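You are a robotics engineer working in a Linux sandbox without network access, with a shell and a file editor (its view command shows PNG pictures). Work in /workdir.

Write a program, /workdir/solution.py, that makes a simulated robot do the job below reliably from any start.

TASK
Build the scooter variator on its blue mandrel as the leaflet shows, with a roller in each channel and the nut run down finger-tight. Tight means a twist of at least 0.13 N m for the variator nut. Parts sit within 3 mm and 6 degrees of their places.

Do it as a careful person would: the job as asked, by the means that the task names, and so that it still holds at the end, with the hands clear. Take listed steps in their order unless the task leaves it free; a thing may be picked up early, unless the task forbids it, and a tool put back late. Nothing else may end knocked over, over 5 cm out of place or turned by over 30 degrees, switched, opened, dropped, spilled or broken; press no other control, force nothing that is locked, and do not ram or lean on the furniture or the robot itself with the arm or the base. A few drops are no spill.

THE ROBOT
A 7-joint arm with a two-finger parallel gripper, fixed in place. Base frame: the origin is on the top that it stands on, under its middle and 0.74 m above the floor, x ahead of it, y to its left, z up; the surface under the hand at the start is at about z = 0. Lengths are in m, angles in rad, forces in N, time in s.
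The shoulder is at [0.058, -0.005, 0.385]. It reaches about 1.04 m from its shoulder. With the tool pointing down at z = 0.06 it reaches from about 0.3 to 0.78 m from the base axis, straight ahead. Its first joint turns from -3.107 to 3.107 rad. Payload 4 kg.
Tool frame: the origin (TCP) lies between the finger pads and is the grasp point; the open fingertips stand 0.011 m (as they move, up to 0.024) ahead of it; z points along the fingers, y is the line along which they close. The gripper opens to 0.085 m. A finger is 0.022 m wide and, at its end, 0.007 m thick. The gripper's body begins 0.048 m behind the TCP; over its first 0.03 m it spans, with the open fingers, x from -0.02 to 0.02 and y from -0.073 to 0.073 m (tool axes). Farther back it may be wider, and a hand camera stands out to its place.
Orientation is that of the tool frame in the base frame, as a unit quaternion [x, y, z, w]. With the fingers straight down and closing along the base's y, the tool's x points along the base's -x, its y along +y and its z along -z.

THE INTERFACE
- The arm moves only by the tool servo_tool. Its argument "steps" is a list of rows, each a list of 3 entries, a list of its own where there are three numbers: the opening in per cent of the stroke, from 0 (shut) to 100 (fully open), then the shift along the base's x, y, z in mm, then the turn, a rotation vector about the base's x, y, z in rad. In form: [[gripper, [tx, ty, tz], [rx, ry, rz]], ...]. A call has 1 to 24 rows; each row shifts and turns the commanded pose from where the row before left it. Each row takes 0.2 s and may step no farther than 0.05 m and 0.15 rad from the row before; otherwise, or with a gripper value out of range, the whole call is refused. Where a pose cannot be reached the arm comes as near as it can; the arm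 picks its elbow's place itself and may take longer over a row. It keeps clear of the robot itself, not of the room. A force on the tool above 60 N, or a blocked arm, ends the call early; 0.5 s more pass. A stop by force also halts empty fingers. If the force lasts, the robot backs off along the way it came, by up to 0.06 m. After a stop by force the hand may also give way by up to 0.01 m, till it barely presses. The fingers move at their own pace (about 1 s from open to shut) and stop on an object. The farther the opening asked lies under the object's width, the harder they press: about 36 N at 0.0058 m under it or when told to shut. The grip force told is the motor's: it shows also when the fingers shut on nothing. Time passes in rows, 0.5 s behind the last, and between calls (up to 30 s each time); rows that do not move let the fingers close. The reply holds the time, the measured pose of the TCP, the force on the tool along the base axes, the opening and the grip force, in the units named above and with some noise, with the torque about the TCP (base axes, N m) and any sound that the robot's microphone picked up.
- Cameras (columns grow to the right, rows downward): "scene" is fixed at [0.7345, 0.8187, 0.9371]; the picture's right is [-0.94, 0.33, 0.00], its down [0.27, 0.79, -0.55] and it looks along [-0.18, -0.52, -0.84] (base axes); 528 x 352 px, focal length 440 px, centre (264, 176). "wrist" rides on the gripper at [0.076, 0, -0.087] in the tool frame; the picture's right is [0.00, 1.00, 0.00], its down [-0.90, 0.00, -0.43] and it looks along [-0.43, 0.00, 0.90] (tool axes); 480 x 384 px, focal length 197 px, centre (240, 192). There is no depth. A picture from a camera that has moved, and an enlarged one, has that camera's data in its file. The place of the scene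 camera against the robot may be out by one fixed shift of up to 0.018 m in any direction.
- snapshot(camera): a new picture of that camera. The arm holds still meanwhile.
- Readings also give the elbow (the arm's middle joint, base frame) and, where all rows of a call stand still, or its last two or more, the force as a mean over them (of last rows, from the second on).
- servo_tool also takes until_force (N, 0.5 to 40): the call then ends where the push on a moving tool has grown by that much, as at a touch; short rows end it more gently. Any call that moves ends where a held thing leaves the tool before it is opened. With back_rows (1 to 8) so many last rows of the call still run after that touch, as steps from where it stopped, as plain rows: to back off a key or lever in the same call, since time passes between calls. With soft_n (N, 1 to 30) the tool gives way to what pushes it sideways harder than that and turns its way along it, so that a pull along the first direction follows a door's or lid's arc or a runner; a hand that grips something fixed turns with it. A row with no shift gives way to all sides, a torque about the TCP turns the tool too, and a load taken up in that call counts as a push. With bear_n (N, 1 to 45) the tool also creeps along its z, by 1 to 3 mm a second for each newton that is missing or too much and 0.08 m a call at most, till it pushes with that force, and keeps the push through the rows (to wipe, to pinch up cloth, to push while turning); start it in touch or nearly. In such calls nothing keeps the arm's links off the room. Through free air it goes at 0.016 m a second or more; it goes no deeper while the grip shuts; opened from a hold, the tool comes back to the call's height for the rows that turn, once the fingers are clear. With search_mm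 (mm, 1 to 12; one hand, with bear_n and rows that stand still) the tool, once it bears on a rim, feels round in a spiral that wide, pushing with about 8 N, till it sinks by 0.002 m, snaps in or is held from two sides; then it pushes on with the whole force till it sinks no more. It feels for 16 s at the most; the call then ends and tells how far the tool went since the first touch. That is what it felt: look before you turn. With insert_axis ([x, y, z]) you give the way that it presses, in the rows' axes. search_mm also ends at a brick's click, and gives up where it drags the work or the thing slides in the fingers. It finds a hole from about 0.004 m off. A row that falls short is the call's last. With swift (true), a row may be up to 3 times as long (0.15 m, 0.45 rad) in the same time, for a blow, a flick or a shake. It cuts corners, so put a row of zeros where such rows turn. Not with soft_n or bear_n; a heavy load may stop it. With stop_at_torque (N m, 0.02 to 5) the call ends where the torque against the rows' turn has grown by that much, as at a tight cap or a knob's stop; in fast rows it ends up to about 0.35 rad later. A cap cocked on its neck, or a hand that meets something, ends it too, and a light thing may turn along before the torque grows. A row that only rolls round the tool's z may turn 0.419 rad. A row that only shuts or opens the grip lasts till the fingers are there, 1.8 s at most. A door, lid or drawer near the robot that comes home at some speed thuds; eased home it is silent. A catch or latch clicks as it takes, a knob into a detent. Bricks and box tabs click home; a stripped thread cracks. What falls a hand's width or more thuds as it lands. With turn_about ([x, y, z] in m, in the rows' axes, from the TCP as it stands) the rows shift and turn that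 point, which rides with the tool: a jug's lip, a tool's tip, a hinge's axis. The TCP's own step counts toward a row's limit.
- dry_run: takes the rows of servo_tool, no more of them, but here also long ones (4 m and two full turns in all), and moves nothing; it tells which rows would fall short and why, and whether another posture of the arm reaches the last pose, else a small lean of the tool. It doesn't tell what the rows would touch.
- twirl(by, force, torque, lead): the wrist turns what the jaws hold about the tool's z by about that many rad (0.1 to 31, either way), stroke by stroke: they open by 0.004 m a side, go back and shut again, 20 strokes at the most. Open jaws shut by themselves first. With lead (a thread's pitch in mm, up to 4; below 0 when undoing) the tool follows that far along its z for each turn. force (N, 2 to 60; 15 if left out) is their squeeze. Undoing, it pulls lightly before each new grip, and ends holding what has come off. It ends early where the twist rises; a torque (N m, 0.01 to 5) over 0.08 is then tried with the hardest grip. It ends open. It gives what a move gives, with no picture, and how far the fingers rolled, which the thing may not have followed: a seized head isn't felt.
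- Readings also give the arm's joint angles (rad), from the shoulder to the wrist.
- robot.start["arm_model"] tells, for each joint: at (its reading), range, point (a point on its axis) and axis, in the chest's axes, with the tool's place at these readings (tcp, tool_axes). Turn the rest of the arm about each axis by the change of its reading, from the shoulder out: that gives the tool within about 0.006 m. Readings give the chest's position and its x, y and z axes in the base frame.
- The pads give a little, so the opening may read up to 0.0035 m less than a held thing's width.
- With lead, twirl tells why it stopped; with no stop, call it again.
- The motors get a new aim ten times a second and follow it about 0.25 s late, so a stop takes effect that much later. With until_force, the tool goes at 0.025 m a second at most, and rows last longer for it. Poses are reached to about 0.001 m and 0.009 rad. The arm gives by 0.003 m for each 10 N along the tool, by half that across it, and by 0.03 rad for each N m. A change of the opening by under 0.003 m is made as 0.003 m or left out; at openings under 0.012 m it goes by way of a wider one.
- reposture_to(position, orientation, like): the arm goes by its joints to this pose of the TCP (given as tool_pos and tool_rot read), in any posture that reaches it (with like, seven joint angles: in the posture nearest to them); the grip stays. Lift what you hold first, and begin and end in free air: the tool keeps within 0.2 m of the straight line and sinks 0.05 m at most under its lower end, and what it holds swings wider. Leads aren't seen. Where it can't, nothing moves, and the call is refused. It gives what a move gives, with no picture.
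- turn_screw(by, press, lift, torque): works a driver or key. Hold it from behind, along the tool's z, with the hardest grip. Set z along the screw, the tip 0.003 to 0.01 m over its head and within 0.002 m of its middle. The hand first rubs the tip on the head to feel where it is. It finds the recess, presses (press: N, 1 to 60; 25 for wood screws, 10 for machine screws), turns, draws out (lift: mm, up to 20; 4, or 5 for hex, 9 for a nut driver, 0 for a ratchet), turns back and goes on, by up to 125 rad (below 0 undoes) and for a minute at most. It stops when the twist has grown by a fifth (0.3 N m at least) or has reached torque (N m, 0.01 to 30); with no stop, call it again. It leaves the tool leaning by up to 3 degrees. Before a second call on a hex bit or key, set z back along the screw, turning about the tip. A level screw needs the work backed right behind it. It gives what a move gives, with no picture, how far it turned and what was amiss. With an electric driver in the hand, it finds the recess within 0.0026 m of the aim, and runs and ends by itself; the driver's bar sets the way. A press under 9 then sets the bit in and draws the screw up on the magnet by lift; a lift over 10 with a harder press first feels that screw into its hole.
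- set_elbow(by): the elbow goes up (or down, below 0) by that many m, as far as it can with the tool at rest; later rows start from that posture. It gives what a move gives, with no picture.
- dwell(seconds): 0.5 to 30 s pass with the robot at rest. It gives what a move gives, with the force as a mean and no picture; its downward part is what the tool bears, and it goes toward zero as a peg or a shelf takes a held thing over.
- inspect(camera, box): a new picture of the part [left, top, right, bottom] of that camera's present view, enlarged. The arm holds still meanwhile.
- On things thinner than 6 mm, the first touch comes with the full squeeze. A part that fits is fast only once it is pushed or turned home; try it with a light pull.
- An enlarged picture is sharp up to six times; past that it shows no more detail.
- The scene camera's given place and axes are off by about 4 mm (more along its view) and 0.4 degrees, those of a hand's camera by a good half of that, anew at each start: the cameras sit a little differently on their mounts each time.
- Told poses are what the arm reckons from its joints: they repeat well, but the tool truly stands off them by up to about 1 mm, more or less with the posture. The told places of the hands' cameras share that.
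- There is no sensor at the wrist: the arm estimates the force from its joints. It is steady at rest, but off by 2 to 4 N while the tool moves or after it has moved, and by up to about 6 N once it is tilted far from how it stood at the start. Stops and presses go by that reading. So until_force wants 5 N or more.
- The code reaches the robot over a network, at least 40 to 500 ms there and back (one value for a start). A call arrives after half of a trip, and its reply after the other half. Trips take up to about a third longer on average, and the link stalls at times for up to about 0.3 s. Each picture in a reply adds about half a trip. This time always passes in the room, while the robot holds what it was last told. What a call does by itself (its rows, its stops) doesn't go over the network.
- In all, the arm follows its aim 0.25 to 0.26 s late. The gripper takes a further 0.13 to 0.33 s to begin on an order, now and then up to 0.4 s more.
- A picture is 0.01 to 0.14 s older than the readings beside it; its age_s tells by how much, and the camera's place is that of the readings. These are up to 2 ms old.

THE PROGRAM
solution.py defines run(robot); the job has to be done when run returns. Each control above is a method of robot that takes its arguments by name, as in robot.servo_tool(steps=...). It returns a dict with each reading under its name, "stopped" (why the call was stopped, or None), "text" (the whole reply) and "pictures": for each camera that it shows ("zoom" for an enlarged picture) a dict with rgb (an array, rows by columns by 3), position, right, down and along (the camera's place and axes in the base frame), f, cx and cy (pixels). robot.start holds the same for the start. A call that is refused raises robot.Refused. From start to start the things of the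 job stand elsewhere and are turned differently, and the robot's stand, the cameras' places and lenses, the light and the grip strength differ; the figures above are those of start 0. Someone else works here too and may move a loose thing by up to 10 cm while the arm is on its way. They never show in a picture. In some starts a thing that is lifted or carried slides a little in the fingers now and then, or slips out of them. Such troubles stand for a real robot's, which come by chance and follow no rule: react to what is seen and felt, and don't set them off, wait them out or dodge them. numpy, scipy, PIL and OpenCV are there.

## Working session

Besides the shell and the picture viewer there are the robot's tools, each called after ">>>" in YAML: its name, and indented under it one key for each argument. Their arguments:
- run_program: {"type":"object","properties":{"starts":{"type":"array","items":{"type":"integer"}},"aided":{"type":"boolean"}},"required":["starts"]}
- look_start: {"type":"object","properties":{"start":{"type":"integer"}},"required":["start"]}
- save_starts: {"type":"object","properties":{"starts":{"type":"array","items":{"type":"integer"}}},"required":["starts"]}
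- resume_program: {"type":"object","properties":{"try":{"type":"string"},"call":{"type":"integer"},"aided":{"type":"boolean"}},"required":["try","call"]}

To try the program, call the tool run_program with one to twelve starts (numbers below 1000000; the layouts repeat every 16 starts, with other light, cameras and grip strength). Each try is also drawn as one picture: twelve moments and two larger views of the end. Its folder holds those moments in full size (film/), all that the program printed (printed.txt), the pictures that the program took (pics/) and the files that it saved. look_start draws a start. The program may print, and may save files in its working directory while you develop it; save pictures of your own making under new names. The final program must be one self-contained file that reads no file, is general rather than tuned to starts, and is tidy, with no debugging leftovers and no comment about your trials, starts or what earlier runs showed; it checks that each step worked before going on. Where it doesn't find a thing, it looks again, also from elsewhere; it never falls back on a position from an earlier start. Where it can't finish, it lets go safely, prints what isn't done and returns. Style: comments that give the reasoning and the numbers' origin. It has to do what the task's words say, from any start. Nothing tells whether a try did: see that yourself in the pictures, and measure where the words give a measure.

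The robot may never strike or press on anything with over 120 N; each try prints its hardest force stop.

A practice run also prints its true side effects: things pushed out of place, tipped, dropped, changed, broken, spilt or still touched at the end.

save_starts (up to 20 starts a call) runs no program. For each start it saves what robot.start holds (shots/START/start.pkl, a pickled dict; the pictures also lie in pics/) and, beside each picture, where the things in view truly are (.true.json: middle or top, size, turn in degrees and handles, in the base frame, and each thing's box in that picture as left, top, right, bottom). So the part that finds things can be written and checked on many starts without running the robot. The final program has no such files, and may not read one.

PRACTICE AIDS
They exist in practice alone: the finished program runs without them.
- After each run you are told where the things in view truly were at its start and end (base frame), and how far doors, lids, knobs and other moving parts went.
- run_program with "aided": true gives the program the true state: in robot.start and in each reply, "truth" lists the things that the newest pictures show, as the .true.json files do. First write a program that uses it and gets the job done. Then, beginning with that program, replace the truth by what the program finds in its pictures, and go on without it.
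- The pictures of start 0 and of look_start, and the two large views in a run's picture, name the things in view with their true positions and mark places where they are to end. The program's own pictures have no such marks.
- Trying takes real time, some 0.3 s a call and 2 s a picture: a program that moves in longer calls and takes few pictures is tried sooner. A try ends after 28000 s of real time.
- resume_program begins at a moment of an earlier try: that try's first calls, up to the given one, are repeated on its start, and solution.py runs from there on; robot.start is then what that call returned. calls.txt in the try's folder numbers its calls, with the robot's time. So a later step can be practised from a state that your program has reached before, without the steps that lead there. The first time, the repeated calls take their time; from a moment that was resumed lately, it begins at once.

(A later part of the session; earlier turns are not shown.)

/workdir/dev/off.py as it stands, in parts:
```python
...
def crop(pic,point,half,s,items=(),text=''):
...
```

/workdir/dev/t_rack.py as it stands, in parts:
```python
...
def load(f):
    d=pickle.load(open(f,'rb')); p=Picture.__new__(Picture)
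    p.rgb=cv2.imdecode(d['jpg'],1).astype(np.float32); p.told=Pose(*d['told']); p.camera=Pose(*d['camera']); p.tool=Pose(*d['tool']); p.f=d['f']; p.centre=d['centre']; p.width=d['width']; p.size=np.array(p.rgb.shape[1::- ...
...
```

>>> run_program:
  starts: [200,201,202,203,204,205,206,207,208,209,210,211]
  aided: false

```text
start 200: the program ran to its end; ended at 1598 s after 805 calls; force stops 0; side effects: none; picture: runs/056_start200/film.png
truly, at the start (base frame, m): starter dog middle [0.32, 0.549, 0.005], turned -54.0 degrees; finned drive face middle [0.002, 0.67, 0.016], turned 77.0 degrees; copper shim middle [0.136, 0.378, 0.015], turned -116.0 degrees; long drive boss middle [0.045, 0.532, 0.018], turned 50.0 degrees; sliding face middle [0.33, 0.714, 0.021], turned -75.0 degrees; roller weight middle [0.1, 0.579, 0.01], turned -140.0 degrees; roller weight middle [0.205, 0.687, 0.01], turned 138.0 degrees; roller weight middle [0.18, 0.64, 0.01], turned 1.0 degrees; roller weight middle [0.164, 0.592, 0.01], turned 54.0 degrees; roller weight middle [0.428, 0.567, 0.01], turned 42.0 degrees; roller weight middle [0.382, 0.245, 0.01], turned -148.0 degrees; ramp plate middle [0.282, 0.367, 0.009], turned 86.0 degrees; slide guide middle [0.377, 0.305, 0.008], turned 139.0 degrees; slide guide middle [0.184, 0.445, 0.008], turned 58.0 degrees; slide guide middle [0.296, 0.255, 0.008], turned 169.0 degrees; spacer collar middle [0.214, 0.267, 0.006], turned 98.0 degrees
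truly, at the end (base frame, m): finned drive face middle [0.245, 0.5, 0.05], turned 54.0 degrees; sliding face middle [0.245, 0.5, 0.088], turned -89.0 degrees; ramp plate middle [0.245, 0.5, 0.106], turned 151.0 degrees; slide guide middle [0.292, 0.501, 0.102], turned 1.0 degrees; slide guide middle [0.22, 0.541, 0.102], turned 121.0 degrees; slide guide middle [0.222, 0.459, 0.102], turned -119.0 degrees; spacer collar middle [0.245, 0.5, 0.121], turned 104.0 degrees; steel washer middle [0.245, 0.501, 0.128], turned -116.0 degrees; variator nut middle [0.245, 0.5, 0.136], turned 124.0 degrees; shim rest middle [0.123, 0.351, 0.007], turned -116.0 degrees; roller holder middle [0.385, 0.505, 0.004], turned -90.0 degrees; variator leaflet middle [0.556, 0.499, 0.133], turned -91.0 degrees
drive boss: it slipped out
roller: it slipped out
roller: it isn't where it was
The variator is built and its nut is tight.

start 201: the program ran to its end; ended at 1400 s after 711 calls; force stops 0; side effects: none; picture: runs/056_start201/film.png
truly, at the start (base frame, m): starter dog middle [0.633, 0.453, 0.005], turned 58.0 degrees; finned drive face middle [0.763, 0.407, 0.016], turned 61.0 degrees; copper shim middle [0.478, 0.187, 0.015], turned -136.0 degrees; long drive boss middle [0.749, 0.21, 0.018], turned 152.0 degrees; sliding face middle [0.872, 0.283, 0.021], turned 109.0 degrees; roller weight middle [0.681, 0.052, 0.017], turned 152.0 degrees; roller weight middle [0.521, 0.39, 0.01], turned -2.0 degrees; roller weight middle [0.568, 0.306, 0.01], turned 167.0 degrees; roller weight middle [0.612, 0.344, 0.01], turned 89.0 degrees; roller weight middle [0.617, 0.009, 0.01], turned 165.0 degrees; roller weight middle [0.393, 0.042, 0.01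], turned -132.0 degrees; ramp plate middle [0.53, 0.074, 0.009], turned 119.0 degrees; slide guide middle [0.519, 0.318, 0.008], turned 79.0 degrees; slide guide middle [0.753, 0.056, 0.008], turned -89.0 degrees; slide guide middle [0.403, 0.328, 0.008], turned -169.0 degrees; spacer collar middle [0.636, 0.112, 0.006], turned 113.0 degrees
truly, at the end (base frame, m): finned drive face middle [0.633, 0.215, 0.05], turned 55.0 degrees; sliding face middle [0.633, 0.216, 0.088], turned 105.0 degrees; ramp plate middle [0.633, 0.216, 0.106], turned 105.0 degrees; slide guide middle [0.646, 0.262, 0.102], turned 75.0 degrees; slide guide middle [0.588, 0.204, 0.102], turned -165.0 degrees; slide guide middle [0.666, 0.183, 0.102], turned -45.0 degrees; spacer collar middle [0.633, 0.215, 0.121], turned -131.0 degrees; steel washer middle [0.633, 0.216, 0.128], turned -167.0 degrees; variator nut middle [0.633, 0.216, 0.136], turned -163.0 degrees; shim rest middle [0.456, 0.166, 0.007], turned -136.0 degrees; roller holder middle [0.731, 0.109, 0.004], turned -135.0 degrees; variator leaflet middle [0.864, -0.014, 0.133], turned -136.0 degrees
The variator is built and its nut is tight.

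start 202: the program ran to its end; ended at 1405 s after 787 calls; force stops 0; side effects: none; picture: runs/056_start202/film.png
truly, at the start (base frame, m): starter dog middle [0.527, 0.372, 0.005], turned 33.0 degrees; finned drive face middle [0.657, 0.319, 0.016], turned -139.0 degrees; copper shim middle [0.376, 0.179, 0.015], turned -144.0 degrees; long drive boss middle [0.711, 0.417, 0.018], turned 135.0 degrees; sliding face middle [0.785, 0.247, 0.021], turned -130.0 degrees; roller weight middle [0.601, 0.118, 0.01], turned -88.0 degrees; roller weight middle [0.513, 0.304, 0.01], turned -137.0 degrees; roller weight middle [0.432, 0.236, 0.01], turned 50.0 degrees; roller weight middle [0.412, 0.286, 0.01], turned -76.0 degrees; roller weight middle [0.649, 0.188, 0.01], turned -152.0 degrees; roller weight middle [0.328, -0.098, 0.01], turned -113.0 degrees; ramp plate middle [0.46, 0.08, 0.009], turned -162.0 degrees; slide guide middle [0.329, 0.024, 0.008], turned 74.0 degrees; slide guide middle [0.289, -0.062, 0.008], turned -88.0 degrees; slide guide middle [0.428, -0.092, 0.008], turned 71.0 degrees; spacer collar middle [0.564, 0.27, 0.006], turned 12.0 degrees
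truly, at the end (base frame, m): finned drive face middle [0.527, 0.18, 0.05], turned -140.0 degrees; sliding face middle [0.527, 0.18, 0.088], turned -136.0 degrees; ramp plate middle [0.527, 0.18, 0.106], turned -136.0 degrees; slide guide middle [0.559, 0.146, 0.102], turned -46.0 degrees; slide guide middle [0.481, 0.169, 0.102], turned -165.0 degrees; slide guide middle [0.54, 0.225, 0.102], turned 74.0 degrees; spacer collar middle [0.527, 0.18, 0.121], turned -10.0 degrees; steel washer middle [0.526, 0.18, 0.128], turned -141.0 degrees; variator nut middle [0.527, 0.18, 0.136], turned -106.0 degrees; shim rest middle [0.352, 0.161, 0.007], turned -144.0 degrees; roller holder middle [0.629, 0.085, 0.004], turned -135.0 degrees
roller: it isn't where it was
slide guide: it isn't where it was
The variator is built and its nut is tight.

start 203: the program ran to its end; ended at 1579 s after 748 calls; force stops 0; side effects: none; picture: runs/056_start203/film.png
truly, at the start (base frame, m): starter dog middle [0.73, 0.307, 0.005], turned 62.0 degrees; finned drive face middle [0.718, 0.491, 0.016], turned -130.0 degrees; copper shim middle [0.471, 0.188, 0.015], turned -158.0 degrees; long drive boss middle [0.611, 0.39, 0.018], turned 111.0 degrees; sliding face middle [0.883, 0.276, 0.021], turned -48.0 degrees; roller weight middle [0.662, 0.124, 0.01], turned -162.0 degrees; roller weight middle [0.82, 0.129, 0.01], turned 131.0 degrees; roller weight middle [0.743, 0.223, 0.01], turned 19.0 degrees; roller weight middle [0.543, 0.25, 0.01], turned 169.0 degrees; roller weight middle [0.612, -0.012, 0.01], turned -29.0 degrees; roller weight middle [0.604, 0.334, 0.01], turned 114.0 degrees; ramp plate middle [0.542, 0.079, 0.009], turned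 -162.0 degrees; slide guide middle [0.42, 0.279, 0.008], turned -91.0 degrees; slide guide middle [0.58, -0.031, 0.008], turned -103.0 degrees; slide guide middle [0.522, -0.097, 0.008], turned 175.0 degrees; spacer collar middle [0.356, 0.114, 0.006], turned 67.0 degrees
truly, at the end (base frame, m): finned drive face middle [0.633, 0.215, 0.05], turned -138.0 degrees; sliding face middle [0.633, 0.215, 0.088], turned -15.0 degrees; ramp plate middle [0.633, 0.216, 0.106], turned -135.0 degrees; slide guide middle [0.645, 0.26, 0.102], turned 75.0 degrees; slide guide middle [0.667, 0.182, 0.102], turned -45.0 degrees; slide guide middle [0.588, 0.203, 0.102], turned -164.0 degrees; spacer collar middle [0.633, 0.216, 0.121], turned 68.0 degrees; steel washer middle [0.633, 0.216, 0.128], turned -175.0 degrees; variator nut middle [0.633, 0.216, 0.136], turned 15.0 degrees; shim rest middle [0.444, 0.177, 0.007], turned -158.0 degrees; roller holder middle [0.735, 0.12, 0.004], turned -135.0 degrees
The variator is built and its nut is tight.

start 204: the program ran to its end; ended at 1369 s after 745 calls; force stops 0; side effects: none; picture: runs/056_start204/film.png
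truly, at the start (base frame, m): starter dog middle [0.095, 0.624, 0.005], turned 75.0 degrees; finned drive face middle [0.233, 0.798, 0.016], turned -92.0 degrees; copper shim middle [0.198, 0.409, 0.015], turned -84.0 degrees; long drive boss middle [0.116, 0.707, 0.018], turned 158.0 degrees; sliding face middle [0.408, 0.774, 0.021], turned -112.0 degrees; roller weight middle [0.457, 0.402, 0.01], turned 52.0 degrees; roller weight middle [0.177, 0.601, 0.01], turned -18.0 degrees; roller weight middle [0.445, 0.479, 0.015], turned -2.0 degrees; roller weight middle [0.359, 0.599, 0.01], turned -142.0 degrees; roller weight middle [0.247, 0.222, 0.01], turned -138.0 degrees; roller weight middle [0.198, 0.558, 0.01], turned 24.0 degrees; ramp plate middle [0.325, 0.395, 0.009], turned -125.0 degrees; slide guide middle [0.117, 0.346, 0.008], turned 145.0 degrees; slide guide middle [0.107, 0.409, 0.008], turned -146.0 degrees; slide guide middle [0.378, 0.247, 0.008], turned -54.0 degrees; spacer collar middle [0.308, 0.277, 0.006], turned -163.0 degrees
truly, at the end (base frame, m): finned drive face middle [0.295, 0.55, 0.05], turned -111.0 degrees; sliding face middle [0.295, 0.55, 0.088], turned -90.0 degrees; ramp plate middle [0.295, 0.55, 0.106], turned -90.0 degrees; slide guide middle [0.271, 0.509, 0.102], turned -119.0 degrees; slide guide middle [0.271, 0.591, 0.102], turned 120.0 degrees; slide guide middle [0.342, 0.551, 0.102], turned 0.0 degrees; spacer collar middle [0.295, 0.55, 0.121], turned -139.0 degrees; steel washer middle [0.295, 0.551, 0.128], turned -108.0 degrees; variator nut middle [0.295, 0.55, 0.136], turned 120.0 degrees; shim rest middle [0.201, 0.38, 0.007], turned -84.0 degrees; roller holder middle [0.435, 0.555, 0.004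], turned -90.0 degrees; variator leaflet middle [0.626, 0.491, 0.133], turned -90.0 degrees
ramp plate: it isn't where it was
The variator is built and its nut is tight.

start 205: the program ran to its end; ended at 1546 s after 825 calls; force stops 0; side effects: none; picture: runs/056_start205/film.png
truly, at the start (base frame, m): starter dog middle [0.114, 0.582, 0.005], turned -98.0 degrees; finned drive face middle [0.154, 0.821, 0.016], turned -65.0 degrees; copper shim middle [0.16, 0.474, 0.015], turned -98.0 degrees; long drive boss middle [0.272, 0.699, 0.018], turned 33.0 degrees; sliding face middle [0.366, 0.817, 0.021], turned -78.0 degrees; roller weight middle [0.381, 0.716, 0.01], turned 112.0 degrees; roller weight middle [0.468, 0.633, 0.01], turned 143.0 degrees; roller weight middle [0.355, 0.61, 0.01], turned -36.0 degrees; roller weight middle [0.373, 0.258, 0.01], turned -154.0 degrees; roller weight middle [0.454, 0.338, 0.01], turned -27.0 degrees; roller weight middle [0.399, 0.607, 0.01], turned -38.0 degrees; ramp plate middle [0.315, 0.446, 0.009], turned -156.0 degrees; slide guide middle [0.478, 0.282, 0.008], turned 139.0 degrees; slide guide middle [0.273, 0.295, 0.008], turned 74.0 degrees; slide guide middle [0.314, 0.333, 0.008], turned 160.0 degrees; spacer collar middle [0.396, 0.319, 0.006], turned -56.0 degrees
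truly, at the end (base frame, m): finned drive face middle [0.295, 0.6, 0.05], turned -86.0 degrees; sliding face middle [0.295, 0.6, 0.088], turned -91.0 degrees; ramp plate middle [0.295, 0.6, 0.106], turned -91.0 degrees; slide guide middle [0.271, 0.56, 0.102], turned -121.0 degrees; slide guide middle [0.271, 0.641, 0.102], turned 120.0 degrees; slide guide middle [0.342, 0.6, 0.102], turned -1.0 degrees; spacer collar middle [0.295, 0.6, 0.121], turned -37.0 degrees; steel washer middle [0.295, 0.6, 0.128], turned -110.0 degrees; variator nut middle [0.295, 0.6, 0.136], turned 0.0 degrees; shim rest middle [0.156, 0.444, 0.007], turned -98.0 degrees; roller holder middle [0.434, 0.605, 0.004], turned -90.0 degrees; variator leaflet middle [0.599, 0.537, 0.133], turned -92.0 degrees
The variator is built and its nut is tight.

start 206: the program ran to its end; ended at 1702 s after 795 calls; force stops 0; side effects: none; picture: runs/056_start206/film.png
truly, at the start (base frame, m): starter dog middle [0.169, 0.609, 0.005], turned -100.0 degrees; finned drive face middle [0.111, 0.795, 0.016], turned 137.0 degrees; copper shim middle [0.136, 0.51, 0.015], turned -85.0 degrees; long drive boss middle [0.38, 0.598, 0.018], turned 5.0 degrees; sliding face middle [0.387, 0.75, 0.021], turned -92.0 degrees; roller weight middle [0.271, 0.625, 0.01], turned 75.0 degrees; roller weight middle [0.232, 0.577, 0.01], turned 125.0 degrees; roller weight middle [0.38, 0.247, 0.01], turned -30.0 degrees; roller weight middle [0.052, 0.531, 0.01], turned -16.0 degrees; roller weight middle [0.333, 0.262, 0.01], turned -7.0 degrees; roller weight middle [0.212, 0.495, 0.01], turned 129.0 degrees; ramp plate middle [0.325, 0.395, 0.009], turned -125.0 degrees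; slide guide middle [0.48, 0.428, 0.008], turned -146.0 degrees; slide guide middle [0.21, 0.311, 0.008], turned -179.0 degrees; slide guide middle [0.458, 0.354, 0.008], turned 79.0 degrees; spacer collar middle [0.491, 0.642, 0.006], turned 172.0 degrees
truly, at the end (base frame, m): finned drive face middle [0.295, 0.55, 0.05], turned 116.0 degrees; sliding face middle [0.296, 0.55, 0.088], turned -90.0 degrees; ramp plate middle [0.295, 0.55, 0.106], turned -90.0 degrees; slide guide middle [0.342, 0.551, 0.102], turned 0.0 degrees; slide guide middle [0.272, 0.591, 0.102], turned 121.0 degrees; slide guide middle [0.272, 0.509, 0.102], turned -120.0 degrees; spacer collar middle [0.295, 0.55, 0.121], turned 48.0 degrees; steel washer middle [0.295, 0.55, 0.128], turned -93.0 degrees; variator nut middle [0.295, 0.55, 0.136], turned -120.0 degrees; shim rest middle [0.139, 0.48, 0.007], turned -85.0 degrees; roller holder middle [0.435, 0.555, 0.004], turned -90.0 degrees
The variator is built and its nut is tight.

start 207: the program ran to its end; ended at 1799 s after 968 calls; force stops 0; side effects: none; picture: runs/056_start207/film.png
truly, at the start (base frame, m): starter dog middle [0.554, 0.242, 0.005], turned -36.0 degrees; finned drive face middle [0.548, 0.404, 0.016], turned 152.0 degrees; copper shim middle [0.336, 0.225, 0.015], turned -120.0 degrees; long drive boss middle [0.455, -0.025, 0.018], turned 134.0 degrees; sliding face middle [0.729, 0.269, 0.021], turned -128.0 degrees; roller weight middle [0.393, 0.106, 0.01], turned -49.0 degrees; roller weight middle [0.403, 0.04, 0.01], turned -6.0 degrees; roller weight middle [0.622, 0.0, 0.01], turned -142.0 degrees; roller weight middle [0.522, -0.025, 0.008], turned -20.0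 degrees; roller weight middle [0.302, 0.05, 0.01], turned 130.0 degrees; roller weight middle [0.403, 0.187, 0.01], turned 36.0 degrees; ramp plate middle [0.428, 0.284, 0.009], turned 47.0 degrees; slide guide middle [0.285, 0.098, 0.008], turned -37.0 degrees; slide guide middle [0.282, -0.015, 0.008], turned 18.0 degrees; slide guide middle [0.406, -0.045, 0.008], turned -37.0 degrees; spacer collar middle [0.246, -0.075, 0.006], turned -20.0 degrees
truly, at the end (base frame, m): finned drive face middle [0.492, 0.145, 0.05], turned 146.0 degrees; sliding face middle [0.492, 0.145, 0.088], turned -14.0 degrees; ramp plate middle [0.492, 0.145, 0.106], turned -14.0 degrees; slide guide middle [0.503, 0.19, 0.102], turned 76.0 degrees; slide guide middle [0.525, 0.112, 0.102], turned -44.0 degrees; slide guide middle [0.447, 0.132, 0.102], turned -164.0 degrees; spacer collar middle [0.492, 0.145, 0.121], turned -33.0 degrees; steel washer middle [0.492, 0.145, 0.128], turned -162.0 degrees; variator nut middle [0.491, 0.145, 0.136], turned 16.0 degrees; shim rest middle [0.321, 0.198, 0.007], turned -120.0 degrees; roller holder middle [0.603, 0.079, 0.004], turned -138.0 degrees; variator leaflet middle [0.708, -0.1, 0.133], turned -134.0 degrees
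ramp plate: it isn't where it was
slide guide: it slipped out
The variator is built and its nut is tight.

start 208: the program ran to its end; ended at 1451 s after 773 calls; force stops 0; side effects: none; picture: runs/056_start208/film.png
truly, at the start (base frame, m): starter dog middle [0.549, 0.43, 0.005], turned 6.0 degrees; finned drive face middle [0.691, 0.47, 0.016], turned -67.0 degrees; copper shim middle [0.485, 0.352, 0.015], turned -113.0 degrees; long drive boss middle [0.618, 0.337, 0.018], turned -94.0 degrees; sliding face middle [0.899, 0.315, 0.021], turned 23.0 degrees; roller weight middle [0.617, 0.098, 0.01], turned -27.0 degrees; roller weight middle [0.72, 0.305, 0.01], turned 83.0 degrees; roller weight middle [0.764, 0.339, 0.01], turned 96.0 degrees; roller weight middle [0.624, 0.019, 0.01], turned -147.0 degrees; roller weight middle [0.745, 0.23, 0.01], turned -134.0 degrees; roller weight middle [0.513, -0.123, 0.01], turned 90.0 degrees; ramp plate middle [0.511, 0.063, 0.009], turned 105.0 degrees; slide guide middle [0.382, 0.269, 0.008], turned 77.0 degrees; slide guide middle [0.682, 0.138, 0.008], turned -115.0 degrees; slide guide middle [0.421, 0.365, 0.008], turned -161.0 degrees; spacer collar middle [0.482, -0.086, 0.006], turned -89.0 degrees
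truly, at the end (base frame, m): finned drive face middle [0.633, 0.216, 0.05], turned -73.0 degrees; sliding face middle [0.633, 0.216, 0.088], turned -15.0 degrees; ramp plate middle [0.633, 0.216, 0.106], turned 105.0 degrees; slide guide middle [0.645, 0.261, 0.102], turned 74.0 degrees; slide guide middle [0.587, 0.203, 0.102], turned -165.0 degrees; slide guide middle [0.666, 0.182, 0.102], turned -45.0 degrees; spacer collar middle [0.633, 0.216, 0.121], turned -69.0 degrees; steel washer middle [0.633, 0.216, 0.128], turned -179.0 degrees; variator nut middle [0.633, 0.216, 0.136], turned 16.0 degrees; shim rest middle [0.474, 0.324, 0.007], turned -113.0 degrees; roller holder middle [0.735, 0.12, 0.004], turned -135.0 degrees
The variator is built and its nut is tight.

start 209: the program ran to its end; ended at 1565 s after 837 calls; force stops 0; side effects: none; picture: runs/056_start209/film.png
truly, at the start (base frame, m): starter dog middle [0.52, 0.28, 0.005], turned -23.0 degrees; finned drive face middle [0.619, 0.505, 0.016], turned -105.0 degrees; copper shim middle [0.456, 0.199, 0.015], turned -154.0 degrees; long drive boss middle [0.689, 0.303, 0.018], turned 172.0 degrees; sliding face middle [0.808, 0.336, 0.021], turned -133.0 degrees; roller weight middle [0.635, -0.004, 0.01], turned 52.0 degrees; roller weight middle [0.553, -0.144, 0.01], turned -134.0 degrees; roller weight middle [0.607, 0.328, 0.01], turned -145.0 degrees; roller weight middle [0.446, 0.061, 0.01], turned -168.0 degrees; roller weight middle [0.686, 0.155, 0.01], turned 18.0 degrees; roller weight middle [0.72, 0.027, 0.01], turned 61.0 degrees; ramp plate middle [0.554, 0.08, 0.009], turned 142.0 degrees; slide guide middle [0.458, 0.319, 0.008], turned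 -92.0 degrees; slide guide middle [0.349, 0.133, 0.008], turned -169.0 degrees; slide guide middle [0.544, -0.052, 0.008], turned -152.0 degrees; spacer collar middle [0.333, 0.069, 0.006], turned 176.0 degrees
truly, at the end (base frame, m): finned drive face middle [0.633, 0.216, 0.05], turned -138.0 degrees; sliding face middle [0.633, 0.215, 0.088], turned -136.0 degrees; ramp plate middle [0.633, 0.216, 0.106], turned 105.0 degrees; slide guide middle [0.646, 0.261, 0.102], turned 74.0 degrees; slide guide middle [0.666, 0.182, 0.102], turned -46.0 degrees; slide guide middle [0.588, 0.204, 0.102], turned -166.0 degrees; spacer collar middle [0.633, 0.216, 0.121], turned -159.0 degrees; steel washer middle [0.633, 0.216, 0.128], turned -156.0 degrees; variator nut middle [0.633, 0.216, 0.136], turned -164.0 degrees; shim rest middle [0.429, 0.186, 0.007], turned -154.0 degrees; roller holder middle [0.735, 0.12, 0.004], turned -135.0 degrees; variator leaflet middle [0.864, -0.013, 0.133], turned -135.0 degrees
ramp plate: it isn't where it was
The variator is built and its nut is tight.

start 210: the program ran to its end; ended at 1589 s after 722 calls; force stops 0; side effects: none; picture: runs/056_start210/film.png
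truly, at the start (base frame, m): starter dog middle [0.115, 0.531, 0.005], turned -157.0 degrees; finned drive face middle [0.089, 0.732, 0.016], turned -105.0 degrees; copper shim middle [0.205, 0.445, 0.015], turned -90.0 degrees; long drive boss middle [0.28, 0.66, 0.018], turned -4.0 degrees; sliding face middle [0.425, 0.771, 0.021], turned 13.0 degrees; roller weight middle [0.314, 0.276, 0.01], turned 126.0 degrees; roller weight middle [0.203, 0.624, 0.01], turned -10.0 degrees; roller weight middle [0.211, 0.72, 0.01], turned 56.0 degrees; roller weight middle [0.37, 0.623, 0.01], turned -128.0 degrees; roller weight middle [0.169, 0.255, 0.01], turned -112.0 degrees; roller weight middle [0.374, 0.494, 0.01], turned 117.0 degrees; ramp plate middle [0.299, 0.411, 0.009], turned 90.0 degrees; slide guide middle [0.216, 0.499, 0.008], turned -179.0 degrees; slide guide middle [0.417, 0.283, 0.008], turned 103.0 degrees; slide guide middle [0.376, 0.297, 0.008], turned 153.0 degrees; spacer collar middle [0.091, 0.426, 0.006], turned -58.0 degrees
truly, at the end (base frame, m): finned drive face middle [0.295, 0.55, 0.05], turned -123.0 degrees; sliding face middle [0.295, 0.55, 0.088], turned 30.0 degrees; ramp plate middle [0.295, 0.55, 0.106], turned 149.0 degrees; slide guide middle [0.271, 0.51, 0.102], turned -121.0 degrees; slide guide middle [0.272, 0.591, 0.102], turned 120.0 degrees; slide guide middle [0.343, 0.55, 0.102], turned 0.0 degrees; spacer collar middle [0.295, 0.55, 0.121], turned -77.0 degrees; steel washer middle [0.295, 0.551, 0.128], turned -115.0 degrees; variator nut middle [0.295, 0.55, 0.136], turned 63.0 degrees; shim rest middle [0.205, 0.415, 0.007], turned -90.0 degrees; roller holder middle [0.435, 0.555, 0.004], turned -90.0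 degrees
The variator is built and its nut is tight.

start 211: the program ran to its end; ended at 1449 s after 793 calls; force stops 0; side effects: none; picture: runs/056_start211/film.png
truly, at the start (base frame, m): starter dog middle [0.382, 0.25, 0.005], turned -105.0 degrees; finned drive face middle [0.655, 0.483, 0.016], turned -158.0 degrees; copper shim middle [0.499, 0.18, 0.015], turned -133.0 degrees; long drive boss middle [0.69, 0.314, 0.018], turned 119.0 degrees; sliding face middle [0.862, 0.308, 0.021], turned -124.0 degrees; roller weight middle [0.55, 0.246, 0.01], turned -59.0 degrees; roller weight middle [0.619, 0.363, 0.01], turned 110.0 degrees; roller weight middle [0.729, 0.206, 0.01], turned 56.0 degrees; roller weight middle [0.445, -0.075, 0.01], turned -4.0 degrees; roller weight middle [0.55, -0.11, 0.01], turned 43.0 degrees; roller weight middle [0.665, 0.147, 0.01], turned 140.0 degrees; ramp plate middle [0.532, 0.035, 0.009], turned -70.0 degrees; slide guide middle [0.6, 0.261, 0.008], turned -32.0 degrees; slide guide middle [0.54, -0.159, 0.008], turned 150.0 degrees; slide guide middle [0.36, 0.111, 0.008], turned -46.0 degrees; spacer collar middle [0.506, 0.398, 0.006], turned 154.0 degrees
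truly, at the end (base frame, m): finned drive face middle [0.633, 0.215, 0.05], turned -166.0 degrees; sliding face middle [0.633, 0.215, 0.088], turned -135.0 degrees; ramp plate middle [0.633, 0.215, 0.106], turned -14.0 degrees; slide guide middle [0.645, 0.261, 0.102], turned 75.0 degrees; slide guide middle [0.588, 0.203, 0.102], turned -164.0 degrees; slide guide middle [0.666, 0.182, 0.102], turned -44.0 degrees; spacer collar middle [0.633, 0.216, 0.121], turned 128.0 degrees; steel washer middle [0.634, 0.215, 0.128], turned -168.0 degrees; variator nut middle [0.633, 0.216, 0.136], turned 135.0 degrees; shim rest middle [0.479, 0.158, 0.007], turned -133.0 degrees; roller holder middle [0.735, 0.12, 0.004], turned -135.0 degrees; variator leaflet middle [0.883, 0.054, 0.133], turned -138.0 degrees
The variator is built and its nut is tight.
```

View /workdir/runs/056_start200/film.png

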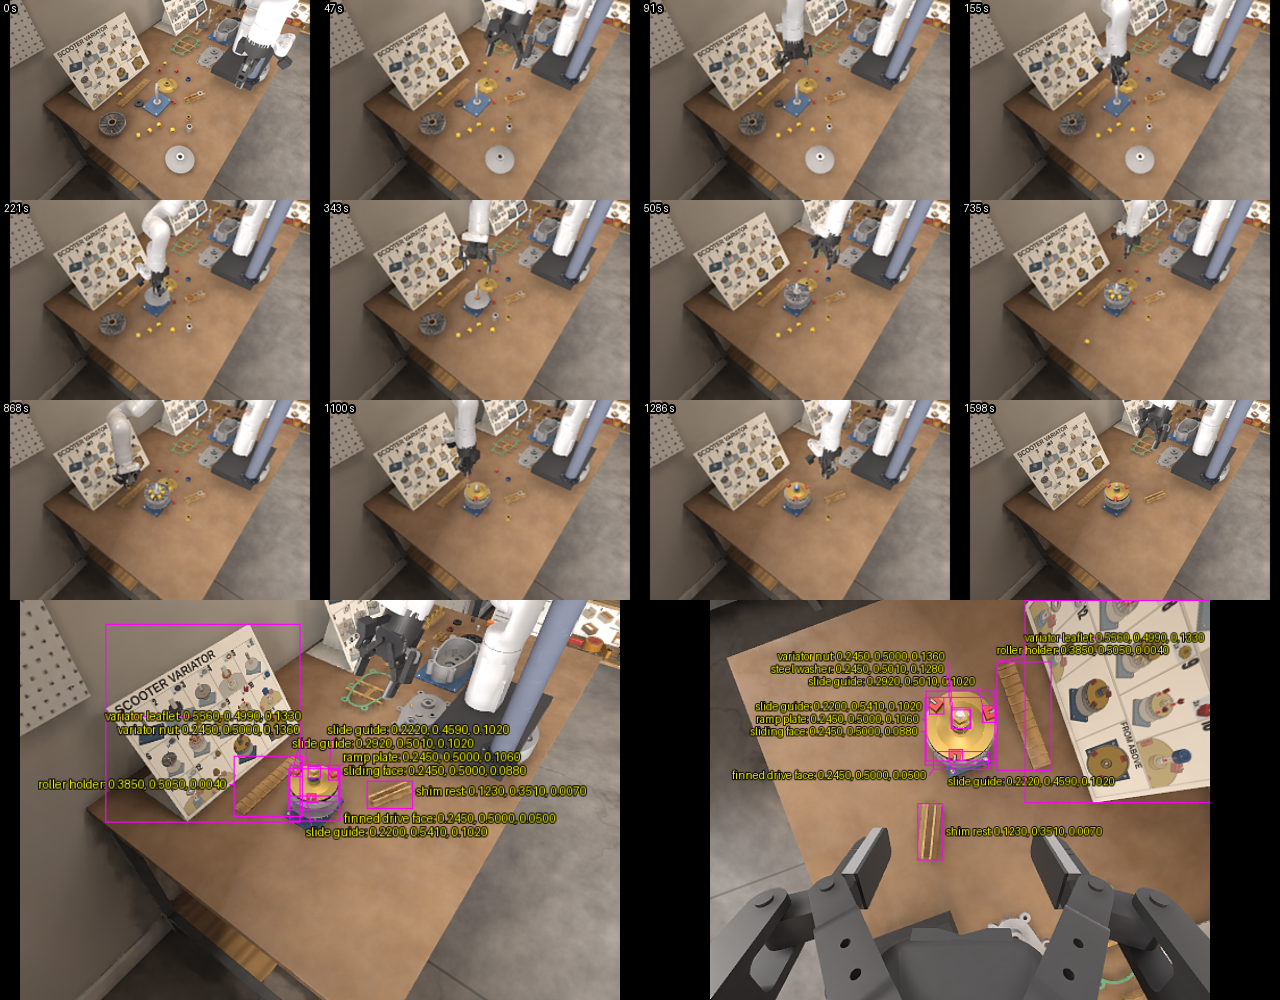

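```bash
cd /workdir; ls runs/056_start200 runs/056_start200/film; ls runs/056_start200/pics | wc -l; ls runs/056_start200/pics | tail -8; grep -c twirl runs/056_start2*/calls.txt; tail -12 runs/056_start200/calls.txt
```

```text
runs/056_start200:
calls.txt
film
film.png
pics
printed.txt
solution.py

runs/056_start200/film:
00_0s.png
01_47s.png
02_91s.png
03_155s.png
04_221s.png
05_343s.png
06_505s.png
07_735s.png
08_868s.png
09_1100s.png
10_1286s.png
11_1598s.png
318
835_zoom.json
835_zoom.png
836_zoom.json
836_zoom.png
846_zoom.json
846_zoom.png
865_zoom.json
865_zoom.png
runs/056_start200/calls.txt:4
runs/056_start201/calls.txt:4
runs/056_start202/calls.txt:4
runs/056_start203/calls.txt:4
runs/056_start204/calls.txt:4
runs/056_start205/calls.txt:4
runs/056_start206/calls.txt:4
runs/056_start207/calls.txt:4
runs/056_start208/calls.txt:4
runs/056_start209/calls.txt:4
runs/056_start210/calls.txt:4
runs/056_start211/calls.txt:4
789 1503.3 s servo_tool
790 1565.8 s twirl
791 1567.3 s servo_tool
792 1579.2 s twirl
793 1580.6 s servo_tool
794 1582.4 s servo_tool
795 1582.7 s dry_run
796 1583.9 s servo_tool
797 1587.5 s reposture_to
798 1587.8 s inspect
799 1596.4 s servo_tool
800 1598.0 s servo_tool
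```

```bash
cd /workdir && cat runs/056_start200/pics/865_zoom.json | head -c 600; cat > dev/verify.py <<'EOF'
import glob, json, sys, numpy as np, cv2
from PIL import Image, ImageDraw
AX = {200:(.245,.5),201:(.633,.2155),202:(.527,.18),203:(.633,.2155),204:(.295,.55),205:(.295,.6),206:(.295,.55),207:(.492,.145),208:(.633,.2155),209:(.633,.2155),210:(.295,.55),211:(.633,.2155)}
def proj(j, P):
    d = P - np.array(j['position'])
    z = d @ np.array(j['along'])
    return np.stack([j['cx'] + j['f'] * (d @ np.array(j['right'])) / z, j['cy'] + j['f'] * (d @ np.array(j['down'])) / z], -1), z
tiles, nuts = [], []
for s, (x, y) in AX.items():
    files = sorted(glob.glob(f'runs/056_start{s}/pics/*_zoom.json'), key=lambda f: int(f.split('/')[-1].split('_')[0]))
    pick = None
    for f in files:
        j = json.load(open(f)); im = np.array(Image.open(f[:-5] + '.png').convert('RGB')).astype(float)
        a = np.linspace(0, 2*np.pi, 120, endpoint=False)
        def ring(r, z):
            p, d = proj(j, np.stack([x + r*np.cos(a), y + r*np.sin(a), np.full(120, z)], 1))
            if d.min() < 0.05 or p.min() < 0 or p[:,0].max() >= im.shape[1] or p[:,1].max() >= im.shape[0]: return None
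            c = im[p[:,1].astype(int), p[:,0].astype(int)] + 4
            return (np.log(c[:,2]/c[:,1]) < -0.55).mean(), np.ptp(p[:,0])
        i, o = ring(.028, .095), ring(.048, .095)
        if i and o and i[0] > 0.3 and o[0] < 0.25 and o[1] > 200: pick = f
    for f, out in ((pick, tiles), (files[-1], nuts)):
        t = Image.open(f[:-5] + '.png').convert('RGB').resize((400, 320)); ImageDraw.Draw(t).text((4, 4), f'{s} {f.split("/")[-1]}', fill='magenta'); out.append(np.array(t))
for name, ts in (('rollers', tiles), ('nuts', nuts)):
    Image.fromarray(np.vstack([np.hstack(ts[k:k+4]) for k in range(0, 12, 4)])).save(f'pics/verify_{name}.png')
EOF
python dev/verify.py
```

```text
{"position": [0.2061, 0.3962, 0.3488], "right": [0.9374, -0.3481, 0.0004], "down": [-0.3481, -0.9374, 0.0096], "along": [-0.0029, -0.0091, -1.0], "f": 1180.2, "cx": 240.0, "cy": 834.0, "age_s": 0.069}
```

View /workdir/pics/verify_rollers.png

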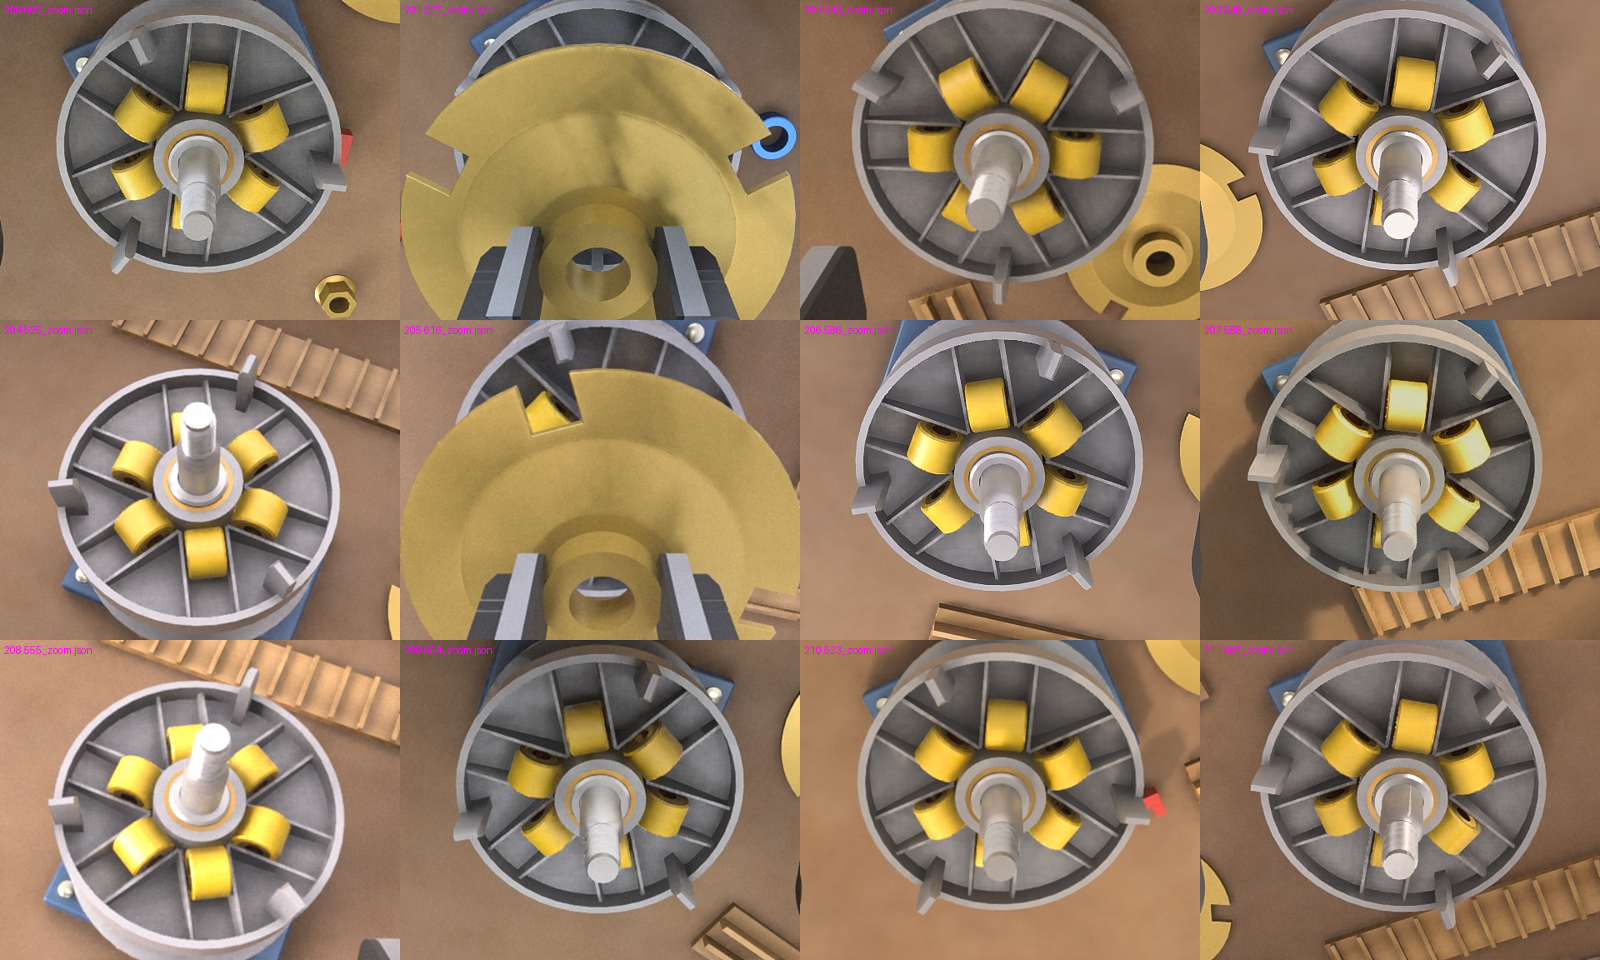

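View /workdir/pics/verify_nuts.png

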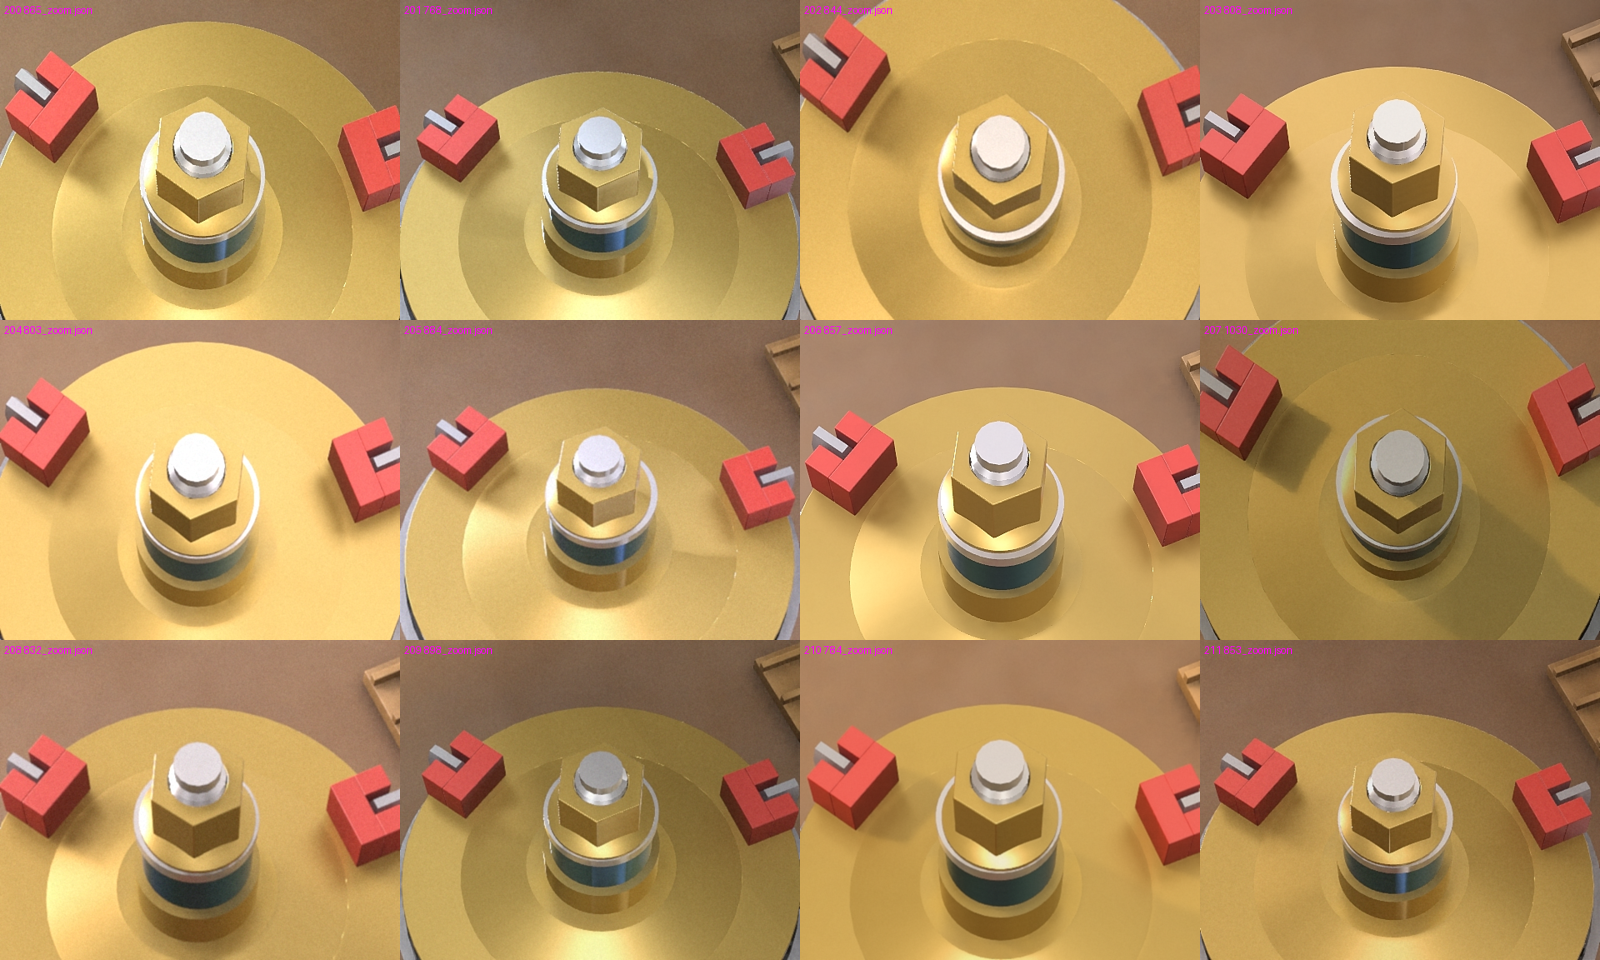

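```bash
cd /workdir && sed -e 's/if i and o and i\[0\] > 0.3 and o\[0\] < 0.25 and o\[1\] > 200/if i and o and 0.3 < i[0] < 0.8 and o[0] < 0.25 and 200 < o[1] and int(f.split("\/")[-1].split("_")[0]) < {201: 520, 205: 600}.get(s, 9999)/' dev/verify.py > dev/verify2.py && python dev/verify2.py && python - <<'EOF'
from PIL import Image
im = Image.open('/workdir/pics/verify_rollers.png')
out = Image.new('RGB', (800, 320)); out.paste(im.crop((400,0,800,320)), (0,0)); out.paste(im.crop((400,320,800,640)), (400,0)); out.save('/workdir/pics/verify_rollers2.png')
EOF
cmp solution.py runs/056_start200/solution.py && echo "same file as was run"
```

```text
same file as was run
```

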